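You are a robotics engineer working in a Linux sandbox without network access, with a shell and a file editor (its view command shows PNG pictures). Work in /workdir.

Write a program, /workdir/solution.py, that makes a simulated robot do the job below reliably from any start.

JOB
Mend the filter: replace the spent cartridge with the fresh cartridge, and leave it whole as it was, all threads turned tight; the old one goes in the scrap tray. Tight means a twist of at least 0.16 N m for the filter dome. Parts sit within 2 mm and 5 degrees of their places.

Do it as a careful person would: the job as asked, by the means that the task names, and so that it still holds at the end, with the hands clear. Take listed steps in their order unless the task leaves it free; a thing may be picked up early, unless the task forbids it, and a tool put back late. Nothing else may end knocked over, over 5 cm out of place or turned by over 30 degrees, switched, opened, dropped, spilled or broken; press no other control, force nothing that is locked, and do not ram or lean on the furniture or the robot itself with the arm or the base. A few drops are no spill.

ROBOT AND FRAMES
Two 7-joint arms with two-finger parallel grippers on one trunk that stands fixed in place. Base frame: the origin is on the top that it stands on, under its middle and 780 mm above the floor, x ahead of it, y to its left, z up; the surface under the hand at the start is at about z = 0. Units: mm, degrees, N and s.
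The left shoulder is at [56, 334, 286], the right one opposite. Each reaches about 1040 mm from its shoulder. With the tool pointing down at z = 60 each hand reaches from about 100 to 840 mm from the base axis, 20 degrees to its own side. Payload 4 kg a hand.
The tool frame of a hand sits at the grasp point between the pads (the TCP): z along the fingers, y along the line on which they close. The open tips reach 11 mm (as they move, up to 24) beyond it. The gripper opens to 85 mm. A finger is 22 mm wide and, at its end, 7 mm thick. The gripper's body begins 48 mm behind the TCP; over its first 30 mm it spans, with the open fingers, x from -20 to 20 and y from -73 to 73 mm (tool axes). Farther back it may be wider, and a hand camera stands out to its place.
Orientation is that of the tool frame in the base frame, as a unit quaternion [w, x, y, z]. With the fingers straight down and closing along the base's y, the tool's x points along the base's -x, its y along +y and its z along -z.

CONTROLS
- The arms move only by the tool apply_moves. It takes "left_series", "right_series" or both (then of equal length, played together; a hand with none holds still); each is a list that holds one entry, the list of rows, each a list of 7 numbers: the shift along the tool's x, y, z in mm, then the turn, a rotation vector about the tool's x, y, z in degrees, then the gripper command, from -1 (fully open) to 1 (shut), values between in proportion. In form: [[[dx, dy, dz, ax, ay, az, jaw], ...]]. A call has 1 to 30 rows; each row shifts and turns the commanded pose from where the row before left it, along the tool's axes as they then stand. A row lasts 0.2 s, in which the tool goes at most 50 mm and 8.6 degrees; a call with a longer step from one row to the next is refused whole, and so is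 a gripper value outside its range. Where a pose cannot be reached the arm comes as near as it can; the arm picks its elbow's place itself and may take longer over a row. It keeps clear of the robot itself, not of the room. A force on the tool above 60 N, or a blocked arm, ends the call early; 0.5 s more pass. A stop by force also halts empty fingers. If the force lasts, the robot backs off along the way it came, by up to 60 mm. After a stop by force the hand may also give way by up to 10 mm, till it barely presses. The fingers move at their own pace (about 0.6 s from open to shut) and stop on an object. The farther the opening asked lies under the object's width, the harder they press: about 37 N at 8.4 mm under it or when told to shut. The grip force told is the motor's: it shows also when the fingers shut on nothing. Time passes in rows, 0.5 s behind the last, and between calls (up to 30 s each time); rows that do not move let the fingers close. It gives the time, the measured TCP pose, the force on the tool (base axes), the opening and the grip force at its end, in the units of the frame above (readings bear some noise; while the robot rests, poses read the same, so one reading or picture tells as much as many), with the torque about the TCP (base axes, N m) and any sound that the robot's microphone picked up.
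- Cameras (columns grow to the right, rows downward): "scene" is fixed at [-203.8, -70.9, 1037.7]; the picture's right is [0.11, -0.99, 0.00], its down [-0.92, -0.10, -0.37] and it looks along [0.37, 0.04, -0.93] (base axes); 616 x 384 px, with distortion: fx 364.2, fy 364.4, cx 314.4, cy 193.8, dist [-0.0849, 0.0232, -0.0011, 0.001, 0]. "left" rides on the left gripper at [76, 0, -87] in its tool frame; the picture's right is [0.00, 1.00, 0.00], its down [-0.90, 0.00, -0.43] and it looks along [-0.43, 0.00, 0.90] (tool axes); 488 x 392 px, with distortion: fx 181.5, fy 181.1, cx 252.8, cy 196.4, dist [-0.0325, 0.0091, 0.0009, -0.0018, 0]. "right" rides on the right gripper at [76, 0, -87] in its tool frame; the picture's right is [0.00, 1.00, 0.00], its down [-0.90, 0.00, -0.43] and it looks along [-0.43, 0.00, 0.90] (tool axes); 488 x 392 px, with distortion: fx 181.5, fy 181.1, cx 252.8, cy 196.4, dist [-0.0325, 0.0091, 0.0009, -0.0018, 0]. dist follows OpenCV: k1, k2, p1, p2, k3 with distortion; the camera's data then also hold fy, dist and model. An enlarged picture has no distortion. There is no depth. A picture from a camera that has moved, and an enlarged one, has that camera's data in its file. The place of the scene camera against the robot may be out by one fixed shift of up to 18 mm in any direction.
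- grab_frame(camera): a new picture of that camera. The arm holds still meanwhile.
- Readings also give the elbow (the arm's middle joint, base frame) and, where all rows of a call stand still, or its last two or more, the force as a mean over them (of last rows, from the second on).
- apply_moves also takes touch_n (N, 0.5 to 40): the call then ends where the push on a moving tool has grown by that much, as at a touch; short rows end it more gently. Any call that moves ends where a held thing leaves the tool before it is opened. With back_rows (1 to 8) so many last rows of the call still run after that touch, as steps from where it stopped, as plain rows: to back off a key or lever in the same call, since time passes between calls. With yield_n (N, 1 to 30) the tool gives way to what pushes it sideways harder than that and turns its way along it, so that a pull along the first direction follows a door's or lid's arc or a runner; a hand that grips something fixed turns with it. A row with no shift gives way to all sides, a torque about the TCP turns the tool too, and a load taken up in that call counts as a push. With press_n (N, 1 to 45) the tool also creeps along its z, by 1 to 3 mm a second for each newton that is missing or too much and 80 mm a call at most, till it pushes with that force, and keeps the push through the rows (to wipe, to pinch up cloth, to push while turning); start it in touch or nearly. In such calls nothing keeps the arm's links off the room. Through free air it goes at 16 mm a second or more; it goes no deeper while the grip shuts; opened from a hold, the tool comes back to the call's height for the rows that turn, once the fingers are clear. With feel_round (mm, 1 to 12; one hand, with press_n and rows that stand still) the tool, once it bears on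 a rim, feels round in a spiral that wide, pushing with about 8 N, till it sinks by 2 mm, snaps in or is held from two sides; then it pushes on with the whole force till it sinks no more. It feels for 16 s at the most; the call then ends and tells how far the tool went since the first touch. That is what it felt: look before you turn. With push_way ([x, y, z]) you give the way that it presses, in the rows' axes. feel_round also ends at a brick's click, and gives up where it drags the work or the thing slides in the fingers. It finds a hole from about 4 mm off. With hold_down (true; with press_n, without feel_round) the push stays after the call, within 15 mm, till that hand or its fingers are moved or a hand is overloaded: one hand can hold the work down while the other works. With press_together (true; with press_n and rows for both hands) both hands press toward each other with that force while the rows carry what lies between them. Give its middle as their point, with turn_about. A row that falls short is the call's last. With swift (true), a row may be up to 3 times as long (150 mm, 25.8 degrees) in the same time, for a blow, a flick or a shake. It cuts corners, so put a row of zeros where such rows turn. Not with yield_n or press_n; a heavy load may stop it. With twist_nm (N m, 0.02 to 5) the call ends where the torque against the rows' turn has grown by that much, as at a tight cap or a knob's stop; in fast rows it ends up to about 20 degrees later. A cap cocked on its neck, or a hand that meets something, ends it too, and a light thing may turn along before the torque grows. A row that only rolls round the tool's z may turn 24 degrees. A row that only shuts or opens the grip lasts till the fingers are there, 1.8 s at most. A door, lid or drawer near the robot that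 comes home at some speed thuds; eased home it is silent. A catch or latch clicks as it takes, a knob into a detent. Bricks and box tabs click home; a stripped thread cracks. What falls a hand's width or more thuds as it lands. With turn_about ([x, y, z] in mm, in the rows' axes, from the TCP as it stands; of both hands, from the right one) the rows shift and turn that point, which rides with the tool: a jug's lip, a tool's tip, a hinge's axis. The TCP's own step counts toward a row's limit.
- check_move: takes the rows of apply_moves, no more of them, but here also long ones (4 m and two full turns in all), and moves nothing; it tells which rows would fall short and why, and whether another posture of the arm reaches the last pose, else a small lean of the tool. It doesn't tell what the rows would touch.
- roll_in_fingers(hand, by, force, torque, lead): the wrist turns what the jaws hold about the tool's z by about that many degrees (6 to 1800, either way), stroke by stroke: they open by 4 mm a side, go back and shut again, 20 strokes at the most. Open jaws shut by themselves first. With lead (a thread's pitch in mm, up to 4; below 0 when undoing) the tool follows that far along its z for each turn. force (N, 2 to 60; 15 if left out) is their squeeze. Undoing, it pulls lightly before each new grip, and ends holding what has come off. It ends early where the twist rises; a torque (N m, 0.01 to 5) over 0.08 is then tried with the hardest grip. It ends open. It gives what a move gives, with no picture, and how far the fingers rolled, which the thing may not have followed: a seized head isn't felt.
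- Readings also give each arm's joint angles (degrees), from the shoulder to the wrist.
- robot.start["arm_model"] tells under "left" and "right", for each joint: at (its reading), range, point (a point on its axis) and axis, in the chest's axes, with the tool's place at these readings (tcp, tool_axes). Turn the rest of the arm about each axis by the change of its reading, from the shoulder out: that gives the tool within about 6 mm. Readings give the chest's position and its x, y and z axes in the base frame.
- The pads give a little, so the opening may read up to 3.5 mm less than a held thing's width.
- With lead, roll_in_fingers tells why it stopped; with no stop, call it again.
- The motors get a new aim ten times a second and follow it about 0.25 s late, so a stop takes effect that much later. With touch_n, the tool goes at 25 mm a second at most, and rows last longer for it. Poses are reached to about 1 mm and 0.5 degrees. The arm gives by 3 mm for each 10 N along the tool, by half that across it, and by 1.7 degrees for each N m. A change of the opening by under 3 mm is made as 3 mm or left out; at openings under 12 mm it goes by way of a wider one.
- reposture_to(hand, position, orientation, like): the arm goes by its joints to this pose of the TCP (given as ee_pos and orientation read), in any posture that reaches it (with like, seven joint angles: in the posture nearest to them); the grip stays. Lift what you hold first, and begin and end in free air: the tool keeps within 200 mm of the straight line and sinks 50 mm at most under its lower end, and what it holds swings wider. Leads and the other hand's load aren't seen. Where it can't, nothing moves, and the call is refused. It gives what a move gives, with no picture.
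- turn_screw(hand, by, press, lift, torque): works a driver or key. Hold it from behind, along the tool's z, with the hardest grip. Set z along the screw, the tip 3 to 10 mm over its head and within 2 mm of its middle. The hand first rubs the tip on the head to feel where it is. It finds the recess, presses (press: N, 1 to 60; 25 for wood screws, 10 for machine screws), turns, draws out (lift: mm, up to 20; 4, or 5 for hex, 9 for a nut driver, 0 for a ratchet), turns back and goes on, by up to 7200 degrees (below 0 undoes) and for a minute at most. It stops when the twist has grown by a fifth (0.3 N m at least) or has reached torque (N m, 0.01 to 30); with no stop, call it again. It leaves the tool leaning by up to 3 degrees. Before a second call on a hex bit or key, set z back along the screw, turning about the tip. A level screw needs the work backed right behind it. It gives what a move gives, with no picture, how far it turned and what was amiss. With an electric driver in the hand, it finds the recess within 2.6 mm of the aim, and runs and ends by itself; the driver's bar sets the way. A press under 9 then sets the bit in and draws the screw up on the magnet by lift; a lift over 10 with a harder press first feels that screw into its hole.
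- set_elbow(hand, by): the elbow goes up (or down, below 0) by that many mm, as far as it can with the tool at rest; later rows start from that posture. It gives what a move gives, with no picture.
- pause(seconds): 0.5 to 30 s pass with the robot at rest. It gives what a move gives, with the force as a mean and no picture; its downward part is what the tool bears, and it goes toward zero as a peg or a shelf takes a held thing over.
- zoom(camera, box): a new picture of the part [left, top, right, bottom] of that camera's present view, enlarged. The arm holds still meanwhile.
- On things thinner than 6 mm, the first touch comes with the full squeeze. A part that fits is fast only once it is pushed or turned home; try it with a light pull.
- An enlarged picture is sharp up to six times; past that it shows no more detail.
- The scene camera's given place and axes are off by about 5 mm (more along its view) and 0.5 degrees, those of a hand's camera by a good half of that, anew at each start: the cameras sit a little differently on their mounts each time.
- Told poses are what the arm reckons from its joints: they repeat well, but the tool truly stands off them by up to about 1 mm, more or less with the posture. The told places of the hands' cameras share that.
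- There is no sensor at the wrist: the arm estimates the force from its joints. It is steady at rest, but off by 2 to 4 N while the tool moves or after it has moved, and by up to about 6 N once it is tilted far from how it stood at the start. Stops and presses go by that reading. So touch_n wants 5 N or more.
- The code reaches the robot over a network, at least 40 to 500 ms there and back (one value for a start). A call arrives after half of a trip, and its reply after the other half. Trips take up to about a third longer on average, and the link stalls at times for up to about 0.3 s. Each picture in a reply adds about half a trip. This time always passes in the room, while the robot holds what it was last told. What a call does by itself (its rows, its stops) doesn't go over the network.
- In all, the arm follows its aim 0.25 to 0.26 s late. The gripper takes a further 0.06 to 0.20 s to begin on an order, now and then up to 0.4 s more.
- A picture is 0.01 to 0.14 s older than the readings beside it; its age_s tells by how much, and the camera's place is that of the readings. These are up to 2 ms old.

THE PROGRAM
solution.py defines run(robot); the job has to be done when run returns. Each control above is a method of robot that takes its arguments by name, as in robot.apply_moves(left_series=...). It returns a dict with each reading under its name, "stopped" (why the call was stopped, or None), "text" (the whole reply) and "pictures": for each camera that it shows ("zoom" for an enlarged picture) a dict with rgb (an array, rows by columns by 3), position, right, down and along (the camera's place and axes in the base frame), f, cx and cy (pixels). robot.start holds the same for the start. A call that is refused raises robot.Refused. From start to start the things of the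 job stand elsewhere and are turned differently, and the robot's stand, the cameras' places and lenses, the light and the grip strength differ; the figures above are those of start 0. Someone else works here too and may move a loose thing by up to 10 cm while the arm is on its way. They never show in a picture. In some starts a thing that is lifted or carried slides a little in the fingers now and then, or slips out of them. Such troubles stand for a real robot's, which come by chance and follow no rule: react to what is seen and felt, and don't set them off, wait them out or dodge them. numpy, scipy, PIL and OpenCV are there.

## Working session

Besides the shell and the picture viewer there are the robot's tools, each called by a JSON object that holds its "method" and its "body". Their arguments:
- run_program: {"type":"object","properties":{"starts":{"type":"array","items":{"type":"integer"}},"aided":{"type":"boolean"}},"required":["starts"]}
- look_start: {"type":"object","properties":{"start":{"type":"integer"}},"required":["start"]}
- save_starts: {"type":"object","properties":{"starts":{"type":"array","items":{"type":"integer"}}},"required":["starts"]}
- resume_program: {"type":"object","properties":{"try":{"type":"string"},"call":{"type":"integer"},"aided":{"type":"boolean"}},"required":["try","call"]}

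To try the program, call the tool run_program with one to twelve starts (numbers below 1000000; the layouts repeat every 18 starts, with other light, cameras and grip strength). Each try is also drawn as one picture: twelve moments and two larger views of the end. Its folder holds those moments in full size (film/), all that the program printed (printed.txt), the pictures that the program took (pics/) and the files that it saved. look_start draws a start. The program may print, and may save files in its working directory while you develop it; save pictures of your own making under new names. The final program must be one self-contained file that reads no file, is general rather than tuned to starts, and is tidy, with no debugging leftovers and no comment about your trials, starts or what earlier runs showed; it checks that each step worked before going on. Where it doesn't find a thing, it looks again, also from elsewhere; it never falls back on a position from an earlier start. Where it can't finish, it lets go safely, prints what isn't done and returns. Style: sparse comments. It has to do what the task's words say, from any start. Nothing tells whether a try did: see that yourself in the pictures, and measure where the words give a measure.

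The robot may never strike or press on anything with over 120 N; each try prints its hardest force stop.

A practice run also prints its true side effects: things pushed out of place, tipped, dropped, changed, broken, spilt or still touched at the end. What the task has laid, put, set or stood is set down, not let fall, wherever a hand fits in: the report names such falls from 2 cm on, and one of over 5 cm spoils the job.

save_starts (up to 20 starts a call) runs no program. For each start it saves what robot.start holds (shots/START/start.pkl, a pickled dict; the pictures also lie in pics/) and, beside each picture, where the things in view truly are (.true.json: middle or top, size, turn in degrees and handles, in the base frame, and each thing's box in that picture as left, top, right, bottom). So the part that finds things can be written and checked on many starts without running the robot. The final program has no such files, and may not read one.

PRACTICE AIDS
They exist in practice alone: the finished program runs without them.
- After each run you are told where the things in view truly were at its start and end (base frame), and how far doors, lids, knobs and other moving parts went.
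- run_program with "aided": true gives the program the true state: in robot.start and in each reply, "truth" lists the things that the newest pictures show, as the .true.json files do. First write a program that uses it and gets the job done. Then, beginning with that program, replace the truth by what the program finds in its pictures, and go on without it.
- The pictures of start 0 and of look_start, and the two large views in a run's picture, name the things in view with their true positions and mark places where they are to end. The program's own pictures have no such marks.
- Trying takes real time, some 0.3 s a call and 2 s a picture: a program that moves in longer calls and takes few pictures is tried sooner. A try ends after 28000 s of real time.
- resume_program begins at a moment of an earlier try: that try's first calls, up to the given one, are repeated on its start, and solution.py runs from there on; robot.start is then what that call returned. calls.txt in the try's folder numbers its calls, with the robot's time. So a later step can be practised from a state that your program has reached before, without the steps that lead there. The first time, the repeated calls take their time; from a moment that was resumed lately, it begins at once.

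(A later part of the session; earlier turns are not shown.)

```bash
cd /workdir && cat src/a_head.py src/d_arm.py
```

```text
"""Replace the spent cartridge of a screw-dome filter, using the hand cameras and touch.

A pose is [x, y, z, roll, pitch, heading] of the TCP: the heading is the side on which the
camera rides, and a positive pitch leans the hand over toward that side.
"""
from contextlib import suppress
from itertools import islice, product

import cv2
import numpy as np
from scipy.optimize import least_squares
from scipy.spatial.transform import Rotation

UP = np.array([0., 0., 1.])
TRUNK = -70, 120  # the robot's own body stands between these x


class Trouble(Exception):
    pass


class OutOfReach(Trouble):
    pass


def turn(vector):
    return Rotation.from_rotvec(vector, degrees=True).as_matrix()


def unit(v):
    return v / np.maximum(np.linalg.norm(v, axis=-1, keepdims=True), 1e-9)


def level(degrees):
    a = np.radians(degrees)
    return np.stack([np.cos(a), np.sin(a), 0 * a], -1)


def bearing(v):
    return np.degrees(np.arctan2(v[1], v[0]))


def wrap(degrees):
    return (degrees + 180) % 360 - 180


def tilt(axis):
    return np.degrees(np.arccos(np.clip(axis[2], -1, 1)))


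def leaning(angle, bearings):
    """Axes at one tilt, toward each of the bearings."""
    a = np.radians(angle)
    return [np.cos(a) * UP + np.sin(a) * level(b) for b in (bearings if angle % 180 else [0.])]


def apart(a, b):
    return float(np.hypot(a[0] - b[0], a[1] - b[1]))


def lattice(centre, half, step):
    ticks = np.arange(-(half // step), half // step + 1) * step
    x, y = np.meshgrid(ticks, ticks, indexing='ij')
    return np.stack([x, y, 0 * x], -1) + centre


# ---- the arms ----

UPPER_ARM, FOREARM, HAND = 420, 314, 310


def axes(pose):
    return Rotation.from_euler('xyz', pose[..., 3:], degrees=True).as_matrix() * [1, -1, -1]


def plumb(point, z, heading):
    return np.array([point[0], point[1], z, 0, 0, heading], float)


def shifted(pose, shift, heading=0.):
    return pose + np.r_[shift, 0, 0, heading]


def backed(pose, z):
    """The pose drawn back along the fingers until the TCP is at least at height z."""
    along = axes(pose)[:, 2]
    return shifted(pose, along * max(z - pose[2], 0) / min(along[2], -.6))


class Load:
    """A held part: its foot and axis in the tool's frame, and the tilt at which it is to be let go."""

    def __init__(self, part, width, foot, axis, pose):
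        self.part, self.width, self.last_tilt, self.stuck_at = part, width, 0., np.inf
        self.fix(foot, axis, pose)

    def fix(self, foot, axis, pose):
        self.foot, self.axis = (foot - pose[:3]) @ axes(pose), axis @ axes(pose)
        self.slant = np.degrees(np.arctan2(self.axis[0], -self.axis[2])) if abs(self.axis[1]) < .7 else 90.

    @property
    def last_pitch(self):
        return wrap(self.last_tilt - self.slant)

    def at(self, pose):
        return pose[:3] + axes(pose) @ self.foot, axes(pose) @ self.axis

    def bottom(self, pose):
        foot, axis = self.at(pose)
        return foot[2] - self.part.lift(axis)

    def resting(self, site, heading):
        """The pose that has the part resting with its middle over the site."""
        pose = np.array([0, 0, 0, 0, self.last_pitch, heading])
        foot, axis = self.at(pose)
        middle = foot + axis * self.part.height / 2
        return shifted(pose, site - np.r_[middle[:2], self.bottom(pose)])

    def balls(self):
        centres = self.foot + np.linspace(5, self.part.height - 5, 4)[:, None] * self.axis
        return np.array([[*point, 5] for c in centres for point in ring(c, self.axis, self.part.radius - 4)[0][::4]])


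class Arm:
    """One arm. aim is the pose that it was last told."""

    def __init__(self, robot, side):
        self.robot, self.side, self.reply = robot, side, robot.start
        self.sign = 1 if side == 'left' else -1
        self.shoulder = np.array([56., 334. * self.sign, 286.])
        self.aim, self.opening, self.load = self.pose, 85., None
        self.lens = robot.start['pictures'][side]
        told = np.array([self.lens[k] for k in ('right', 'down', 'along')], float).T
        self.lens_axes = axes(self.aim).T @ told
        self.told_mount = np.r_[(self.lens['position'] - self.aim[:3]) @ told, 0, 0, 0]
        self.mount, self.calibrated, self.balance = self.told_mount, False, white_balance(self.lens)

    def __getitem__(self, name):
        return np.array(self.reply[f'{self.side}_{name}'], float)

    @property
    def pose(self):
        tool = Rotation.from_quat(np.roll(self['orientation'], -1)).as_matrix()
        roll, pitch, heading = Rotation.from_matrix(tool * [1, -1, -1]).as_euler('xyz', degrees=True)
        near = self.facing(self['ee_pos']) - self.sign * self['joint angles'][6]
        return np.r_[self['ee_pos'], roll, pitch, near + wrap(heading - near)]

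    def facing(self, point):
        return bearing(point - self.shoulder)

    def headings(self, point):
        return self.facing(point) + np.arange(-150, 151, 10.)

    def suits(self, poses):
        """A rough test of reach, by the wrist's distance and the bend that it needs."""
        along = axes(poses)[:, :, 2]
        wrist = poses[:, :3] - HAND * along - self.shoulder
        span, out = np.linalg.norm(wrist, axis=-1), unit(wrist * [1, 1, 0])
        fold = np.arccos(np.clip((span ** 2 + FOREARM ** 2 - UPPER_ARM ** 2) / (2 * FOREARM * span), -1, 1))
        drop = fold - np.arcsin(wrist[:, 2] / span)
        bend = np.arctan2(-along[:, 2], (along * out).sum(-1)) - drop
        return (span > 255) & (span < 700) & (bend > .15) & (bend < 1.95)

    def ask(self, control, **arguments):
        try:
            return getattr(self.robot, control)(**arguments)
        except self.robot.Refused as refusal:
            raise Trouble(f'{control} was refused: {refusal}') from None

    def do(self, control, **arguments):
        self.reply, load = self.ask(control, **arguments), self.load
        if load and ('left the tool' in (self.reply['stopped'] or '') or self['finger_gap'] < load.part.width - 6):
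            self.aim, self.load = self.pose, None
            load.part.foot = load.at(self.aim)[0]
            raise Trouble(f'the {load.part.name} slipped out of the fingers')
        return self.reply['stopped']

    def series(self, poses):
        """Rows in steps of 0.1, with each remainder carried on to the next."""
        rows, p, R = [], self.aim[:3], axes(self.aim)
        for pose in poses:
            shift = np.round(R.T @ (pose[:3] - p), 1)
            twist = np.round(Rotation.from_matrix(R.T @ axes(pose)).as_rotvec(degrees=True), 1)
            p, R = p + R @ shift, R @ turn(twist)
            rows.append([float(v) for v in (*shift, *twist, 1 - self.opening / 42.5)])
        return {self.side + '_series': [rows]}

    def reaches(self, poses):
        path = []
        for a, b in zip([self.aim] + poses, poses):
            path += list(np.linspace(a, b, int(np.abs(b - a)[3:].max() // 60) + 2)[1:])
        try:
            return 'fall short' not in self.ask('check_move', **self.series(path))['text']
        except Trouble:
            return False

    def play(self, poses, **options):
        for k in range(0, len(poses), 30):
            before, after = self.aim, poses[k:k + 30][-1]
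            stopped = self.do('apply_moves', **self.series(poses[k:k + 30]), **options)
            if 'out of reach' in self.reply['text']:
                self.aim = self.pose
                if np.abs(after - self.aim).max() > 3:
                    raise OutOfReach(f'the {self.side} arm fell short of its goal')
            elif stopped and 'lies on the row' in stopped:
                way = after[:3] - before[:3]
                self.aim = before + (after - before) * ((self.pose[:3] - before[:3]) @ way) / max(way @ way, 1e-9)
            else:
                self.aim = self.pose if stopped else after.copy()
            if stopped:
                return stopped
        return None

    def line(self, goal, step, swing=8.):
        d = goal - self.aim
        n = max(np.linalg.norm(d[:3]) / step, (np.hypot(d[3], d[4]) + abs(d[5])) / swing)
        weights = np.ones(1) if n <= 1 else np.r_[.5, np.ones(int(np.ceil(n)) - 1), .5]
        return [self.aim + d * s for s in np.cumsum(weights) / weights.sum()]

    def go(self, goal, step=20.):
        """A move through free air."""
        stopped = self.play(self.line(goal, step))
        miss = self.pose - self.aim
        if stopped or np.linalg.norm(miss[:3]) > 8 or np.abs(miss[3:]).max() > 4:
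            self.aim = self.pose
            raise Trouble(stopped or f'the {self.side} arm is held back')
        self.aim = self.aim + .25 * miss

    def settle(self, goal):
        """A move that is trimmed until the reading agrees with the goal."""
        self.go(goal, 8)
        for _ in range(3):
            self.do('pause', seconds=.5)
            miss = (goal - self.pose) * [1, 1, 1, .5, .5, .5]
            if np.linalg.norm(miss[:2]) < .35 and abs(miss[2]) < .8:
                break
            self.play([self.aim + .85 * np.clip(miss, -2, 2)])
        self.aim = goal.copy()

    def feel(self, goal, force, step):
        """Move toward the goal, and tell whether something was met."""
        return self.play(self.line(goal, step), touch_n=force) is not None

    def grip(self, opening):
        self.opening = opening
        self.play([self.aim])
        return float(self['finger_gap'])

    def swing(self, point, joints):
        self.go(shifted(self.aim, UP * max(point[2] - self.aim[2], 0)), 35)
        stopped = self.do('reposture_to', hand=self.side, position=list(point), orientation=[0, 1, 0, 0],
                          like=list(joints))
        self.aim = self.pose
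        if stopped:
            raise Trouble(stopped)

    def finger_row(self, view):
        """The row of the picture below which the fingers are in the way."""
        return view.project(view.tcp + 25 * axes(self.aim)[:, 2])[1] - 5

    def look(self, point=None, radius=0.):
        """A picture of the hand's camera, enlarged around a point if one is given."""
        self.do('pause', seconds=.5)
        pose, lens = self.pose, self.lens
        if point is None:
            picture = self.ask('grab_frame', camera=self.side)['pictures'][self.side]
            return View(picture, pose[:3], self.mount, self.balance)
        x, y, depth = (point - pose[:3]) @ axes(pose) @ self.lens_axes - self.mount[:3]
        size, scale = np.array(np.shape(lens['rgb'])[1::-1]), lens['f'] / max(depth, 1.)
        half = size * np.clip(radius * scale / size[1], 1 / 12, 1 / 2)
        middle = np.clip([lens['cx'] + scale * x, lens['cy'] + scale * y], half, size - half)
        box = [int(v) for v in (*(middle - half), *(middle + half))]
        return View(self.ask('zoom', camera=self.side, box=box)['pictures']['zoom'], pose[:3], self.mount, self.balance)
```

```bash
cd /workdir && cat src/e_bench.py
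```

```text
# ---- room to move ----

SEAT, TRAY, ASIDE, CLEAR = 'seat', 'tray', 'aside', 'clear'  # aside stands a part up, clear lays it down anew
SLACK = 16  # the fingers open this much wider than what they take
DOUBT = 3000  # a plan of this cost is a last resort
LOW, TALL, OVERHANG = 34, 240, 20  # allowed for small clutter's height, and for a bulky thing's height and rim

# upright cylinders (x, y, radius, bottom, top): the counter and the robot's own trunk
FIXTURES = ([(0, 0, 5000, -100, 0),
             (0, 0, 50, 0, 95), (20, 0, 35, 95, 118), (54, 12, 17, 95, 118), (54, -12, 17, 95, 118),
             (60, 330, 55, 0, 600), (60, -330, 55, 0, 600), (56, 334, 75, 190, 400), (56, -334, 75, 190, 400)]
            + [(14 - .238 * z, 0, 34, z - 20, z + 20) for z in range(135, 700, 40)])


def hand_balls(opening):
    """The hand as balls (x, y, z, radius) in the tool's frame."""
    balls = [(80, 0, -100, 28), (45, 0, -115, 28), (0, 0, -85, 38), (0, 0, -130, 42),
             (0, 0, -185, 50), (0, 0, -245, 50), (0, 0, -310, 60)]
    for side in (-1, 1):
        balls += [(0, side * (opening / 2 + 1), 14, 9), (0, side * (opening / 2 + 4), -10, 11),
                  (0, side * (opening / 2 + 12), -36, 15), (0, side * (36 + .2 * opening), -62, 22)]
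    return np.array(balls, float)


def clearances(poses, balls, posts):
    """For each pose and ball, the gap to the nearest post, and the ball's place."""
    centres = poses[:, None, :3] + balls[:, :3] @ axes(poses).transpose(0, 2, 1)
    beside = np.linalg.norm(centres[..., None, :2] - posts[:, :2], axis=-1) - posts[:, 2]
    beyond = np.maximum(centres[..., 2:] - posts[:, 4], posts[:, 3] - centres[..., 2:])
    gaps = np.hypot(beside.clip(0), beyond.clip(0)) + np.maximum(beside, beyond).clip(max=0)
    return gaps.min(-1) - balls[:, 3], centres


def behind_trunk(point, eye):
    sightline = np.c_[np.linspace(point, eye, 30), np.zeros((30, 3))]
    return clearances(sightline, np.zeros((1, 4)), np.array(FIXTURES[1:], float))[0].min() < -8


def cheapest(options):
    return sorted((option for option in options if option[0] < np.inf), key=lambda option: option[0])


class Bench:
    """What is known to stand where, and the ways for a hand among it. stack is what sits on the base."""

    def __init__(self):
        self.parts = self.dome, self.screen, self.spent, self.fresh = make_parts()
        self.base, self.tray, self.counter = Base(self.dome), Tray(), Counter()
        self.stack, self.blocked = [self.spent, self.screen, self.dome], []

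    def posts(self, without=None):
        posts, base = [], self.base
        if base.centre is not None:
            discs = [*product((-52, -26, 0, 26, 52), (-14, 14), [17]), (-74, 0, 11), (74, 0, 11)]
            posts += [(*(base.centre + turn(base.yaw * UP) @ (x, y, 0))[:2], r, 0, base.PLATE) for x, y, r in discs]
            posts.append((*base.centre[:2], 22, 0, base.NECK))
        if self.tray.known:
            posts += [(*point, 4, 0, self.tray.RIM) for point in self.tray.rim()]
        for part in self.parts:
            for h in np.linspace(0, part.height, 4) if part.known and part is not without else ():
                x, y, z = part.foot + h * part.axis
                posts.append((x, y, part.radius, 0, z + part.radius * np.hypot(*part.axis[:2])))
        return np.array(posts + FIXTURES, float)

    def gaps(self, poses, balls, part, wary=True):
        """The clearances. A wary or leaning hand keeps off bulky things, and a leaning one also off low clutter."""
        gaps, centres = clearances(poses, balls, self.posts(part))
        bottom = centres[..., 2] - balls[:, 3]
        bulky = np.maximum(self.counter.room(centres, 'bulky') - balls[:, 3].clip(OVERHANG), bottom - TALL)
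        leans = (np.hypot(poses[:, 3:4], poses[:, 4:5]) > 5) & (balls[:, 3] > 20)
        unknown = np.where(leans, np.minimum(bulky, bottom - LOW), np.where(wary & (bulky < 0), bulky, np.inf))
        return np.minimum(gaps, unknown), centres

    def raised(self, pose, load):
        """The pose lifted until its load is clear of all that it stands in, even if it should slide a little."""
        foot, axis = load.at(pose)
        posts = self.posts(load.part)[:-len(FIXTURES)]
        middle = foot + axis * load.part.height / 2
        under = np.linalg.norm(posts[:, :2] - middle[:2], axis=-1) < posts[:, 2] + load.part.radius
        return shifted(pose, UP * max(posts[under, 4].max(initial=self.base.PLATE) + 30 - load.bottom(pose), 0))

    def routes(self, arm, start, goal, load):
        """Ways up, over and down that clear everything: the lowest first, and last one high over the filter."""
        balls = np.vstack([hand_balls(load.width), load.balls()]) if load else hand_balls(85)
        part = load and load.part
        at_ends = self.gaps(np.array([start, goal]), balls, part)[0].min(0) - 2
        sinking = np.where(np.arange(len(balls)) < len(hand_balls(0)), 0, 10)

        def clear(poses, margin=12):
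            path = np.vstack([np.linspace(a, b, 20) for a, b in zip(poses, poses[1:])])
            need = np.minimum(at_ends, margin + sinking)
            return arm.suits(path[5:-5]).all() and (self.gaps(path, balls, part)[0] > need).all()

        def way_out(end):
            top = plumb(self.base.centre + [30, 0, 0], 260, end[5])
            for margin, rise, ahead, inward, lean in product((12, 5), (0, 40, 80), (0, 40, 80, -20), (.3, .5), (1, 0)):
                middle = (end + [ahead, (top[1] - end[1]) * inward, rise, 0, 0, 0]) * [1, 1, 1, lean, lean, 1]
                if clear([end, middle, top], margin):
                    return [middle, top]
            return None

        ways = product(range(0, 220, 20), (0, 50, 100, 170), (False, True), (.5, 0, 1))
        for rise, detour, sloped, turned in sorted(ways, key=lambda way: way[0] + .6 * way[1]):
            a, b = (np.r_[end[:2], rise + (end[2] if sloped else max(start[2], goal[2])), end[3:]]
                    for end in (start, goal))
            middle = a + (b - a) * np.repeat([.5, turned], 3) + [detour, 0, 0, 0, 0, 0]
            if clear([a, middle, b]):
                yield [a, middle, b, goal] if detour or turned != .5 else [a, b, goal]
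        if self.base.known and (out := way_out(start)) and (back := way_out(goal)) and clear([out[1], back[1]]):
            yield out + back[::-1] + [goal]

    def costs(self, arm, poses, opening, part):
        """How awkward each pose is: crowded, over clutter, leaning, facing the trunk or near the wrist's end."""
        balls = hand_balls(opening)
        gaps, centres = self.gaps(poses, balls, part, wary=tilt(part.axis) > 45)
        low = (1 - (centres[..., 2] - balls[:, 3]) / 260).clip(0)
        overhang = (balls[:, 3] + 10 - self.counter.room(centres)).clip(0)
        clutter = (.1 + .4 * (balls[:, 3] > 25) * low ** 2) * low * overhang
        cost = ((20 - gaps).clip(0) ** 2 / 4 + clutter).sum(-1)
        cost += (poses[:, 3:5] ** 2).sum(-1) / 40 - 3 * (level(poses[:, 5]) * unit(poses[:, :3] * [1, 1, 0])).sum(-1)
        cost += 2 * ((poses[:, 5] - arm.facing(poses[:, :3].mean(0))) / 150) ** 4
        return np.where((gaps.min(-1) > -3) & arm.suits(poses), cost, np.inf)

    def stroke(self, arm):
        """The headings between which this arm can turn the dome, or None."""
        headings = arm.headings(self.base.centre)
        z = self.base.SEAL + self.dome.hold + self.dome.reach
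        costs = self.costs(arm, np.array([plumb(self.base.centre, z, h) for h in headings]), 60, self.dome)
        for n in (18, 9):
            cost, k = min((costs[k:k + n].sum() + costs[k + n] / 100, k) for k in range(len(costs) - n))
            if cost < np.inf:
                return headings[k], headings[k + n]
        return None

    def holds(self, arm, part, goal):
        """The grips that suit the part as it rests: (cost, place along it, reach, width, roll, pitch, heading)."""
        angle, facing = part.rest_tilt(part.axis), arm.facing(part.foot)
        hold, reach, width = part.hold, part.reach, part.width
        if part is self.screen and angle and goal != SEAT:  # to be righted, it is taken by its rim
            hold, reach, width = 8, 9, 2 * part.radius
        lengthwise = facing + wrap(bearing(part.axis) - facing + np.array([0, 180]))
        for heading, pitch in product(lengthwise if angle % 180 else arm.headings(part.foot), range(-60, 61, 15)):
            yield 0, hold, reach, width, 0, pitch, heading
        if angle % 180 == 0 or goal not in (TRAY, CLEAR):
            return
        for askew in range(30, 360, 30):  # it may shift in these grips
            across = level(bearing(part.axis) + askew + 90)
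            span = 2 * max(part.extent(part.axis, v) - part.height / 2 * part.axis @ v for v in (across, -across))
            if askew != 180 and span + SLACK < 87:
                heading = facing + wrap(bearing(part.axis) + askew - facing)
                yield 150 * (askew % 90 > 0), part.height / 2, reach, span, 0, 0, heading
        if part is self.dome:  # it is stout enough for fingertips that stay above a low thing beside it
            for heading, place, roll in product(lengthwise, (9, 32, 53, 74), (0, -22, 22)):
                yield 100, place, 15, 2 * np.interp(place, part.heights, part.radii), roll, 0, heading

    def grasps(self, arm, part, goal):
        """Ways to take hold of the part: (cost, pose, load)."""
        angle, options = part.rest_tilt(part.axis), []
        slant = 16 if part is self.screen and (goal == SEAT or not angle) else 180 if angle else 31
        for cost, hold, reach, width, *attitude in self.holds(arm, part, goal):
            pose = np.r_[part.foot + hold * part.axis, attitude]
            front, _, along = axes(pose).T
            pose = backed(shifted(pose, -reach * along), part.floor + 2 - 24 * along[2] + 11 * abs(front[2]))
            load = Load(part, width, part.foot, part.axis, pose)
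            if goal == ASIDE:
                load.last_tilt = np.sign(load.slant) * part.tilts.get(angle, 0)
            elif goal != SEAT:
                load.last_tilt = wrap(load.slant + pose[4]) * angle / max(tilt(part.axis), 1)
            if abs(load.last_pitch) < 65 and abs(load.slant) <= slant:
                cost += self.costs(arm, pose[None], width + SLACK, part)[0] + self.doubt(part, pose, width + SLACK)
                options.append((cost, pose, load))
        return cheapest(options)

    def doubt(self, part, grasp, opening):
        """The cost of a grasp that is like one that failed, or has a fingertip low over something else."""
        cost = DOUBT * sum(1 + (np.abs(grasp - old)[3:5].max() < 20) for old in part.fumbled
                           if apart(grasp, old) < 15 and abs(wrap(2 * (grasp[5] - old[5]))) < 50)
        if part.floor < 2 and part.rest_tilt(part.axis):
            tips = grasp[:3] + np.array([[0, side * (opening / 2 + 2), 14] for side in (-1, 1)]) @ axes(grasp).T
            cost += DOUBT * np.sum((tips[:, 2] < 25) * (1 - self.counter.room(tips, 'ground') / 10).clip(0) ** 2)
        return cost

    def sites(self, load, goal):
        """Where the load can be set down: (cost, point)."""
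        part = load.part
        if goal == SEAT:
            return [(0, self.base.at(self.base.SEATS[len(self.stack)]))]
        if goal == TRAY:
            cells = lattice(self.tray.centre + UP * self.tray.FLOOR, 22, 11).reshape(-1, 3)
            return [(apart(cell, self.tray.centre) / 5, cell) for cell in cells if self.tray.holds(cell, 30)]
        centre, room = self.base.centre, part.radius + (18 if abs(load.last_tilt) > 8 else 8)
        cells = lattice(centre, 200, 10).reshape(-1, 3)
        distance = np.linalg.norm(cells - centre, axis=-1)
        free = (distance > part.radius + 55) & (cells[:, 0] > 50) & (self.counter.room(cells, 'ground') > room)
        cost = distance + 40 * (self.counter.room(cells, 'lately') < room)
        for place in self.blocked + part.laid_at * (goal == CLEAR):
            free &= np.linalg.norm(cells - place, axis=-1) > 35
        for other in self.parts:
            if other.known and other is not part and other not in self.stack:
                gap = np.linalg.norm((cells - other.middle)[:, :2], axis=-1) - part.radius - other.radius
                free &= gap > 40 + other.height / 2 * np.hypot(*other.axis[:2])
                cost += (80 - gap).clip(0)
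        return cheapest(zip(cost[free] / 2, cells[free]))[:25]

    def retaking(self, arm, load, poses):
        """The cost of taking a part again, with a hand that leans over its top, once it is laid down at each pose."""
        feet, tops = np.array([load.at(pose) for pose in poses]).transpose(1, 0, 2)
        places, facing, costs = (feet + load.part.hold * tops)[:, :2], arm.facing(poses[0, :3]), []
        for pitch, back in ((30, 0), (-45, 180)):
            headings = facing + wrap(bearing(tops.T) + back - facing)
            grasps = np.c_[places, poses[:, 2:4], np.full(len(poses), pitch), headings]
            hovers = np.array([backed(grasp, grasp[2] + 60) for grasp in grasps])
            cost = self.costs(arm, grasps, 2 * load.part.radius + SLACK, load.part)
            costs.append(np.where(arm.suits(hovers), cost, np.inf))
        return np.minimum(*costs)

    def placings(self, arm, load, goal):
        """Ways to set the load down: (cost, site, pose)."""
        options = []
        for cost, site in self.sites(load, goal):
            poses = np.array([load.resting(site, heading) for heading in arm.headings(site)])
            cost += self.costs(arm, poses, load.width + SLACK, load.part)
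            if abs(load.last_tilt) > 8:
                gaps, centres = clearances(poses, load.balls(), self.posts(load.part)[:-len(FIXTURES)])
                cost += (8 - gaps.min(-1)).clip(0) ** 2
                if goal != TRAY:
                    cost += self.retaking(arm, load, poses) + 5 * (12 - self.counter.room(centres).min(-1)).clip(0)
            options += zip(cost, [site] * len(poses), poses)
        return cheapest(options)

    def plans(self, arm, part, goal):
        """Ways to bring the part to its goal: (cost, grasp, load, pose at the goal)."""
        plans, placings = [], {}
        for cost, grasp, load in self.grasps(arm, part, goal):
            kind = round(load.last_pitch), round(load.last_tilt), load.width, round(load.foot[0] / 20)
            if kind not in placings:
                placings[kind] = self.placings(arm, load, goal)
            plans += [(cost + more, grasp, load, rest) for more, _, rest in placings[kind][:1]]
        return cheapest(plans)

    def hover(self, grasp, part):
        """Where the hand waits before a grasp, with the part in its view."""
        return backed(grasp, part.foot[2] + part.extent(part.axis, UP) + 55)

    def in_tray(self, part):
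        return part.known and self.tray.holds(part.middle, 10) and part.floor < self.tray.RIM / 2
```

```bash
cd /workdir && cat src/f_job.py
```

```text
# ---- the job ----

LOOKOUTS = [(130, 0, 300, 0), (130, -110, 270, 50), (130, 110, 270, -50), (170, -60, 250, -70), (170, 60, 250, 70),
            (320, 0, 320, 0), (320, -220, 320, 0), (320, 220, 320, 0)]


class Job(Bench):
    def __init__(self, robot):
        super().__init__()
        self.arms, self.arm = (Arm(robot, 'right'), Arm(robot, 'left')), None
        self.threaded, self.tight, self.checked = True, False, False
        self.home = self.closed_top = self.pivot = self.grip_height = None

    # getting about

    def try_travel(self, goal, *onward):
        """Go to the goal if there is a way there, and from there through the onward poses."""
        arm = self.arm
        for route in islice(self.routes(arm, arm.aim, goal, arm.load), 8):
            if arm.reaches(route + list(onward)):
                for pose in route:
                    if np.abs(pose - arm.aim).max() > 1:
                        arm.go(pose, 20 if arm.load else 35)
                return True
        return False

    def travel(self, goal):
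        if not self.try_travel(goal):
            raise Trouble(f'the {self.arm.side} hand has no free way')

    def use(self, arm):
        """Bring one arm in over the work, with the other parked out of its way."""
        if arm is not self.arm:
            if self.arm:
                self.travel(plumb(LOOKOUTS[0], *LOOKOUTS[0][2:]))
            other = self.arms[arm is self.arms[0]]
            other.swing((450, 470 * other.sign, 380), (-20, 14, 0, 74, 0, 92, 20))
            self.arm = None
            arm.swing((150, 0, 380), (70, 5, 0, 88, 0, 87, -74))
            self.arm = arm
        if not arm.calibrated and self.base.known and self.stroke(arm):
            self.calibrate()

    def each_arm(self):
        return sorted(self.arms, key=lambda arm: arm is not self.arm)

    # looking

    def overview(self):
        view = self.arm.look()
        self.counter.add(view, self.arm.finger_row(view))
        return view

    def overviews(self):
        """Views of the counter, from one place after another."""
        for arm in self.each_arm():
            self.use(arm)
            for x, y, z, heading in LOOKOUTS:
                if self.try_travel(plumb((x, y), z, heading)):
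                    yield self.overview()

    def calibrate(self):
        """Find how the camera sits on the hand, from views all round the base."""
        arm, base, views = self.arm, self.base, []
        low, high = self.stroke(arm)
        for z, heading in ((290, low), (185, low), (185, (low + high) / 2), (185, high), (290, high)):
            self.travel(plumb(base.centre, z, heading))
            views.append(arm.look(base.at(base.PLATE), 85))
        if not base.fit(views, base.centre, 15, arm.told_mount):
            raise Trouble('the filter base is not where it was seen')
        arm.mount, arm.calibrated = views[0].mount, True
        self.restack()

    def find_base(self):
        base = self.base
        for view in self.overviews():
            tried = []
            for _, centre, _ in base.guesses(view, view.tcp * [1, 1, 0], 300, 2.5):
                if len(tried) < 3 and all(apart(centre, other) > 30 for other in tried):
                    tried.append(centre)
                    if base.fit([self.arm.look(centre + UP * base.PLATE, 85)], centre, 8):
                        self.restack()
                        self.tray.find(view, base)
                        return
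        raise Trouble('the filter base is not to be seen')

    def check_base(self):
        """Measure the base anew, and tell how far it has moved and turned."""
        base = self.base
        centre, yaw = base.centre, base.yaw
        if not base.fit([self.arm.look(base.at(base.PLATE), 80)], centre, 6):
            raise Trouble('the filter base is not where it was seen')
        self.restack()
        return apart(base.centre, centre), base.yaw - yaw

    def restack(self):
        for part, z in zip(self.stack, self.base.SEATS):
            part.place(self.base.at(self.base.SEAL if part is self.dome and self.threaded else z))

    def find_tray(self):
        if not any(self.tray.find(view, self.base) for view in self.overviews()):
            raise Trouble('the scrap tray is not to be seen')

    def floors(self, point):
        """The heights at which something may rest near a point."""
        if self.tray.holds(point, 0):
            return (self.tray.FLOOR,)
        return (0., self.base.PLATE, self.base.NECK)[:2 + (apart(point, self.base.centre) < 45)]

    def sight(self, part, foot, axis, seated=False, any_way=False):
        """A close look for the part near a place: the margin, and the foot and axis that fit best."""
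        middle = foot + axis * part.height / 2
        view = self.arm.look(middle, .45 * part.height + 22)
        above = self.base.NECK + 1 if seated and part is not self.dome else -np.inf
        angles = [angle for angle in (0, *part.tilts) if angle < 180] if any_way else [part.rest_tilt(axis)]
        bearings = bearing(axis) + (np.arange(0, 360, 6.) if any_way else np.arange(-16, 17, 4.))
        fits, rests = [(0., foot, axis)], list(product((foot[2],) if seated else self.floors(middle), angles))
        if part is self.dome and angles[-1]:  # either end may lie up on a low thing
            rests += [(0., angles[-1] + lean) for lean in (-15, 14, 26)]
        for floor, angle in rests:
            for _, guess, way in part.guesses(view, middle, 9, 1.2, leaning(angle, bearings), lambda _: (floor,))[:1]:
                score, found, way = part.refine(view, guess, way, (10, .5, .3), above)
                way, = leaning(angle, [bearing(way)])
                score -= .1 * (floor == self.base.NECK) + .03 * (angle not in angles)
                fits.append((score, np.r_[found[:2], floor + part.lift(way)], way))
        score, foot, axis = max(fits, key=lambda fit: fit[0])
        if part.bore and not seated and (part.tumbled or tilt(axis) > 45):
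            foot, axis = part.right_way(view, foot, axis)
        return part.margin(score, axis), foot, axis

    def sits(self, part, seat):
        """Whether the part is seen standing on a seat of the filter."""
        margin, foot, _ = self.sight(part, seat, UP, seated=True)
        if margin > 0 and apart(foot, seat) < 3.5:
            part.place(foot)
            return True
        return False

    def search(self, part):
        """Find a part that is standing or lying somewhere on the counter."""
        lying = [axis for angle in part.tilts if angle < 180 for axis in leaning(angle, np.arange(0, 360, 15.))]
        best = -np.inf, None, None
        for k, view in enumerate(self.overviews()):
            for ways in ([UP], lying):
                guesses = part.guesses(view, np.r_[view.tcp[:2], part.radius], 320, 2.5, ways, self.floors)
                for foot, axis in islice(self.distinct(part, view, guesses), 3):
                    margin, foot, axis = self.sight(part, foot, axis, any_way=True)
                    if abs(margin) < .1 and tilt(axis) > 45:
                        margin, foot, axis = self.sight(part, foot, axis)
                    middle = foot + axis * part.height / 2
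                    margin -= .1 * sum(apart(middle, place) < 12 for place in part.missed_at)
                    if margin > 0:  # at first it is likelier to stand, and later to be where the counter was bare
                        margin -= .1 * (tilt(axis) > 45 if part.foot is None else self.counter.room(middle) == 0)
                        best = max(best, (margin, foot, axis), key=lambda fit: fit[0])
                if best[0] > .14:
                    return part.place(*best[1:])
            if best[0] > .12 - .03 * k:
                return part.place(*best[1:])
        raise Trouble(f'the {part.name} is not to be seen')

    def distinct(self, part, view, guesses):
        """The guesses worth a closer look: not a bulky thing, the robot, another part or an earlier guess."""
        taken = []
        guesses = [g for g in guesses if self.counter.room(g[1], 'bulky') > -10 or self.tray.holds(g[1], 0)]
        for score, foot, axis in guesses:
            if score < max(.45 * part.match[0], .7 * guesses[0][0] - .2):
                return
            middle = foot + axis * part.height / 2
            behind = view.eye + (middle - view.eye) * view.eye[2] / (view.eye[2] - middle[2])
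            hidden = any(p.known and p.hides(behind[None], view.eye, p.foot, p.axis, 2)[0] for p in self.parts)
            if not hidden and not behind_trunk(middle, view.eye) and all(apart(behind, other) > 12 for other in taken):
                taken.append(behind)
                yield foot, axis

    def look_in_hand(self, least=0):
        """Correct the load's place in the fingers, where it has slid by more than least."""
        arm, load, part = self.arm, self.arm.load, self.arm.load.part
        foot, axis = load.at(arm.pose)
        view = arm.look(foot + axis * part.height / 2, .3 * part.height + 24)
        above = self.base.NECK + 1 if part is not self.dome and apart(foot, self.base.centre) < 10 else -np.inf
        foot, axis = load.at(arm.pose)
        fits = [part.refine(view, foot + slide * UP, axis, (1.5, 4, 2), above) for slide in (0, 6, -6, -12, -18, -24)]
        score, found, way = max(fits, key=lambda fit: fit[0])
        shift = found + way * part.hold - foot - axis * part.hold
        if score > .6 * part.match[0] and np.linalg.norm(shift) > least:
            across = shift * [1, 1, 0]
            way = way if way @ axis < np.cos(np.radians(3)) else axis
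            held = foot + axis * part.hold + shift - across * (np.linalg.norm(across) < 2)
            load.fix(held - way * part.hold, way, arm.pose)

    def over_filter(self):
        """Put a hand that can turn the dome above the filter, and give the headings of its stroke."""
        for arm in self.each_arm():
            if stroke := self.stroke(arm):
                self.use(arm)
                self.travel(plumb(self.base.centre, 195, np.clip(arm.aim[5], stroke[0] + 40, stroke[1] - 40)))
                self.check_base()
                return stroke
        raise Trouble('neither hand has room to turn the dome')

    def take_stock(self):
        """See what the filter holds after a mishap, from the top down, since each part hides those below it."""
        self.over_filter()
        self.arm.grip(85)
        while not self.threaded:
            for part in ((self.spent, self.fresh), (self.screen,), (self.dome,), ())[len(self.stack)]:
                if not part.known and self.sits(part, self.base.at(self.base.SEATS[len(self.stack)])):
                    return self.stack.append(part)
            if not self.stack or self.sits(self.stack[-1], self.stack[-1].foot):
                return
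            self.stack.pop().known = False

    # carrying

    def plan(self, part, goal):
        """Choose an arm and a grasp. What can't go straight to its goal is first brought to a better place."""
        angle = part.rest_tilt(part.axis)
        goals = [goal] * (goal == TRAY or goal == SEAT and angle < 40)
        goals += [ASIDE] + [CLEAR] * (angle > 0 and len(part.laid_at) < 6)
        for doubtful, goal in product((False, True), goals):
            offers = []
            for arm in self.arms:
                if plans := [plan for plan in self.plans(arm, part, goal) if (plan[0] > DOUBT) == doubtful]:
                    offers.append((plans[0][0] + 8 * (arm is not self.arm), arm, plans))
            for _, arm, plans in cheapest(offers):
                self.use(arm)
                for _, grasp, load, rest in plans[:15]:
                    lifted = self.raised(grasp, load)
                    there = next(self.routes(arm, arm.aim, self.hover(grasp, part), None), None)
                    on = next(self.routes(arm, lifted, self.raised(rest, load), load), None)
                    if there and on and arm.reaches(there + [grasp, lifted] + on + [rest]):
                        return goal, grasp, load
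        if part not in self.stack:
            part.lose()
        raise Trouble(f'neither hand could take the {part.name} where it was')

    def approach(self, part, goal):
        """Bring the open hand over the part, as it is seen from there."""
        for _ in range(3):
            chosen, grasp, load = self.plan(part, goal)
            self.arm.opening = min(load.width + SLACK, 85)
            self.travel(self.hover(grasp, part))
            if part in self.stack:
                self.check_base()
            foot, axis = load.at(grasp)
            margin, found, way = self.sight(part, foot, axis, part in self.stack)
            if margin < 0:
                break
            part.place(found, way)
            if np.linalg.norm(found - foot) < 8:
                grasp[5] += wrap(bearing(way) - bearing(axis)) if part.rest_tilt(way) % 180 else 0
                return chosen, shifted(grasp, found - load.at(grasp)[0]), load
        if part not in self.stack:
            part.lose()
        raise Trouble(f'the {part.name} is not where it was seen')

    def take(self, part, goal):
        goal, grasp, load = self.approach(part, goal)
        arm, seated = self.arm, part in self.stack
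        arm.settle(self.hover(grasp, part))
        met = arm.feel(grasp, 10, 5)
        if not met:
            arm.settle(grasp)
        if met or not part.width - 5 < arm.grip(0) < load.width + 5:
            part.known = seated
            part.fumbled.append(grasp)
            raise Trouble(f'the fingers missed the {part.name}')
        if seated:
            self.stack.pop()
            self.check_base()
        arm.load, part.known = load, False
        arm.go(shifted(arm.aim, 7 * UP), 3)
        if part is self.dome and seated and self.check_base()[0] > 2:
            arm.go(grasp, 3)
            arm.load, self.threaded = None, True
            self.stack.append(part)
            raise Trouble('the dome still holds on to the base')
        return goal

    def lower(self, site, heading, goal):
        """Set the load down by touch; at a seat, feel round for the way in."""
        arm, load = self.arm, self.arm.load
        nudges = [0 * UP] * 2
        if goal == SEAT:
            nudges += [r * level(heading + a + 20 * r) for r in (1.5, 3) for a in (0., 180., 60., 240., 120., 300.)]
        for nudge in nudges:
            rest = load.resting(site + nudge, heading)
            arm.settle(np.r_[rest[:2], max(arm.aim[2], rest[2] + 22), rest[3:]])
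            if arm.aim[2] > rest[2] + 35 and not arm.feel(shifted(rest, 22 * UP), 8, 5):
                arm.settle(arm.aim)
            met = arm.feel(shifted(rest, -10 * UP), 6, 2.5)
            self.look_in_hand()
            height = load.bottom(arm.pose) - site[2]
            # being stopped at the same height in two places means that the load hangs lower than it seems
            if met and (height < 3 + load.part.height / 30 or goal != SEAT and abs(height - load.stuck_at) < 1.5):
                return
            arm.go(shifted(arm.aim, 6 * UP), 6)
        load.stuck_at = height
        if goal in (ASIDE, CLEAR):
            self.blocked.append(site)
        raise Trouble(f'the {load.part.name} did not go down to its place')

    def let_go(self):
        arm, load = self.arm, self.arm.load
        arm.load = None
        arm.grip(min(max(arm.opening, arm['finger_gap'] + SLACK * (arm.opening == 0)), 85))
        if load:
            load.part.place(*load.at(arm.pose))
        with suppress(OutOfReach):
            arm.go(self.hover(arm.aim, load.part) if load else backed(arm.aim, 145), 12)
            if not load:
                arm.go(plumb(arm.aim, max(arm.aim[2], 195), arm.aim[5]), 12)

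    def put(self, goal):
        arm, load, part = self.arm, self.arm.load, self.arm.load.part
        for _ in range(3):
            arm.go(self.raised(arm.aim, load), 10)
            self.look_in_hand(5)
            if self.raised(arm.aim, load)[2] < arm.aim[2] + 4:
                break
        if goal in (ASIDE, CLEAR):
            self.overview()
        for _, site, rest in self.placings(arm, load, goal)[:20]:
            if self.try_travel(self.raised(rest, load), rest, backed(rest, rest[2] + 90)):
                break
        else:
            raise Trouble(f'there is no place for the {part.name}')
        if goal == SEAT:
            self.check_base()
            site = self.base.at(site[2])
        if goal == TRAY:
            view = arm.look(site, 70)
            around = site + 32 * level(rest[5] + np.arange(-70, 71, 10.))
            if view.read(red(view), view.project(around)).mean() < .4:
                self.tray.known = False
                raise Trouble('the scrap tray is not where it was seen')
        self.look_in_hand()
        self.lower(site, rest[5], goal)
        self.let_go()
        part.laid_at += [site] * (goal == CLEAR)
        if goal == SEAT:
            self.check_base()
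            if self.sits(part, self.base.at(site[2])):
                return self.stack.append(part)
        else:
            margin, foot, axis = self.sight(part, part.foot, part.axis)
            if margin > 0:
                return part.place(foot, axis)
        part.known = False
        raise Trouble(f'the {part.name} is not standing where it was put')

    # the thread

    def feel_top(self):
        """The height at which the shut fingers touch the top of the dome."""
        arm = self.arm
        above = plumb(self.base.centre, 178, arm.aim[5])
        arm.grip(0)
        arm.go(above)
        for _ in range(3):
            met = arm.feel(shifted(above, -24 * UP), 7, 2)
            z = arm.pose[2]
            if not met or z < above[2] - 8:
                break
        arm.go(shifted(above, 17 * UP))
        if not met:
            raise Trouble('the dome is not felt on the base')
        return z

    def grip_dome(self, foot, heading):
        """Take a new grip on the dome, whose foot is at the given height."""
        arm, dome = self.arm, self.dome
        pose = plumb(self.pivot, foot + dome.hold + dome.reach, heading)
        if arm.aim[2] > pose[2] + 30:
            arm.grip(dome.width + SLACK)
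            self.travel(np.r_[pose[:2], 195, pose[3:]])
            if arm.feel(pose, 10, 5):
                raise Trouble('the fingers missed the dome')
        else:
            arm.play([plumb(self.pivot, self.grip_height, arm.aim[5])])
            arm.grip(dome.width + 11)
            arm.go(pose)
        arm.settle(pose)
        self.grip_height = pose[2]
        if abs(arm.grip(0) - dome.width) > 5:
            raise Trouble('the fingers missed the dome')

    def twist(self, by, push, **options):
        """Turn the dome while pressing it down by push (mm), so that the loose base stays put.

        Gives how far the hand turned, how far the base did, and whether the twist ended the turn.
        """
        arm, start, lead = self.arm, self.arm.aim[5], self.base.PITCH / 360
        slack = -np.sign(by) if options else 0
        arm.play([plumb(self.pivot, self.grip_height - push, start + slack)] * 2)
        goal = plumb(self.pivot, self.grip_height - push + by * lead, start + by)
        stopped = arm.play(arm.line(goal, 5, 4 if push > 2 else 8), **options)
        if stopped and not options:
            raise Trouble(stopped)
        self.grip_height += (arm.aim[5] - start) * lead
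        return arm.aim[5] - start, self.check_base()[1], stopped

    def realign(self):
        """If the base has turned or shifted, take the weight off it and bring it back by the tight dome."""
        arm, base, (centre, yaw) = self.arm, self.base, self.home
        for _ in range(3):
            if abs(yaw - base.yaw) < 3.5 and apart(centre, base.centre) < 2:
                return
            arm.go(plumb(self.pivot, self.grip_height + 2.5, arm.aim[5]))
            self.pivot, base.centre = self.pivot + centre - base.centre, centre
            arm.go(plumb(self.pivot, self.grip_height + 2.5, arm.aim[5]), 5)
            self.twist(yaw - base.yaw, -2.5)

    def unscrew(self):
        low, high = self.over_filter()
        arm, base = self.arm, self.base
        self.home, self.pivot, self.tight = self.home or (base.centre, base.yaw), base.centre, False
        self.closed_top = self.closed_top or self.feel_top()
        rise, turned, push = base.SEATS[2] - base.SEAL, 0., 4.
        self.grip_dome(base.SEAL, low)
        while turned < 360 * rise / base.PITCH + 175:
            if arm.aim[5] > high - 5:
                self.grip_dome(base.SEAL + min(turned * base.PITCH / 360, rise), low)
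            went, followed, _ = self.twist(min(10 + 2 * turned, 90, high - arm.aim[5]), push)
            if followed > 3:
                self.realign()
                push += 3
                if push > 10:
                    raise Trouble('the dome will not come loose')
            else:
                turned += went
                push = 1.5 if turned > 90 else push
        self.threaded = False
        self.restack()
        self.let_go()

    def screw_on(self):
        """The dome is tight when the base, pressed onto the counter, begins to turn with it."""
        low, high = self.over_filter()
        arm, base = self.arm, self.base
        self.home, self.pivot, self.threaded = self.home or (base.centre, base.yaw), base.centre, True
        turned, probes = 0., 0
        self.grip_dome(base.SEATS[2], high)
        while turned < 1440:
            if arm.aim[5] < low + 5:
                self.grip_dome(max(base.SEATS[2] - turned * base.PITCH / 360, base.SEAL), high)
            if probes:
                went, followed, _ = self.twist(-3.5, 4.5)
                probes -= 1
                if followed < -1.1:
                    break
            else:
                went, followed, stopped = self.twist(max(-30, low - arm.aim[5]), 4, twist_nm=.2)
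                probes = 6 if stopped or followed < -1.1 else 0
            turned -= min(went, -1)
        self.realign()
        self.let_go()
        self.tight = turned < 1440 and self.feel_top() < self.closed_top + 2.5
        if not self.tight:
            self.unscrew()
            self.put(self.take(self.dome, ASIDE))
            raise Trouble('the dome did not run down its thread')

    # the order of work

    def step(self):
        """Do what comes next. True once all is done and seen to be so."""
        order = [self.fresh, self.screen, self.dome]
        lost = [part for part in self.parts if not part.known]
        if not self.base.known:
            self.find_base()
            self.take_stock()
        elif not self.tray.known:
            self.find_tray()
        elif lost:
            self.search(lost[0])
        elif self.stack != order[:len(self.stack)]:
            top = self.stack[-1]
            if self.threaded:
                self.unscrew()
            self.put(self.take(top, TRAY if top is self.spent else ASIDE))
        elif not self.in_tray(self.spent):
            self.put(self.take(self.spent, TRAY))
        elif self.stack != order:
            self.put(self.take(order[len(self.stack)], SEAT))
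        elif not self.tight:
            self.screw_on()
        elif not self.checked:
            self.find_tray()
            margin, foot, axis = self.sight(self.spent, self.spent.foot, self.spent.axis)
            self.spent.foot, self.spent.axis, self.spent.known, self.checked = foot, axis, margin > -.1, True
        else:
            return True
        return False

    def recover(self):
        if self.arm and self.arm.load:
            self.put(ASIDE)
        elif self.arm:
            self.let_go()
        if self.base.known:
            self.take_stock()

    def give_up(self):
        try:
            if self.arm and self.arm.load:
                self.arm.feel(shifted(self.arm.aim, -UP * (self.arm.load.bottom(self.arm.aim) + 10)), 6, 2.5)
            if self.arm:
                self.let_go()
        except Exception as trouble:
            print(f'While letting go: {trouble}')
        left = [(self.in_tray(self.spent), 'the spent cartridge is not in the tray'),
                (self.fresh in self.stack, 'the fresh cartridge is not in the filter'),
                (self.stack[:2] == [self.fresh, self.screen], 'the brass screen is not on the fresh cartridge'),
                (self.tight, 'the dome is not screwed back on')]
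        print('Not done:', '; '.join(text for done, text in left if not done) or 'the last check')


def run(robot):
    job, troubles, pending = Job(robot), [], False
    for _ in range(60):
        try:
            if pending:
                job.recover()
                pending = False
            if job.step():
                print('Done: the fresh cartridge is in, the dome is tight, and the spent cartridge is in the tray.')
                return
        except Exception as trouble:  # a fit that breaks down is a setback like any other
            print(f'Setback: {trouble}')
            troubles, pending = troubles + [str(trouble)], True
            if len(troubles) > 15 or troubles.count(str(trouble)) > 4:
                break
    job.give_up()
```

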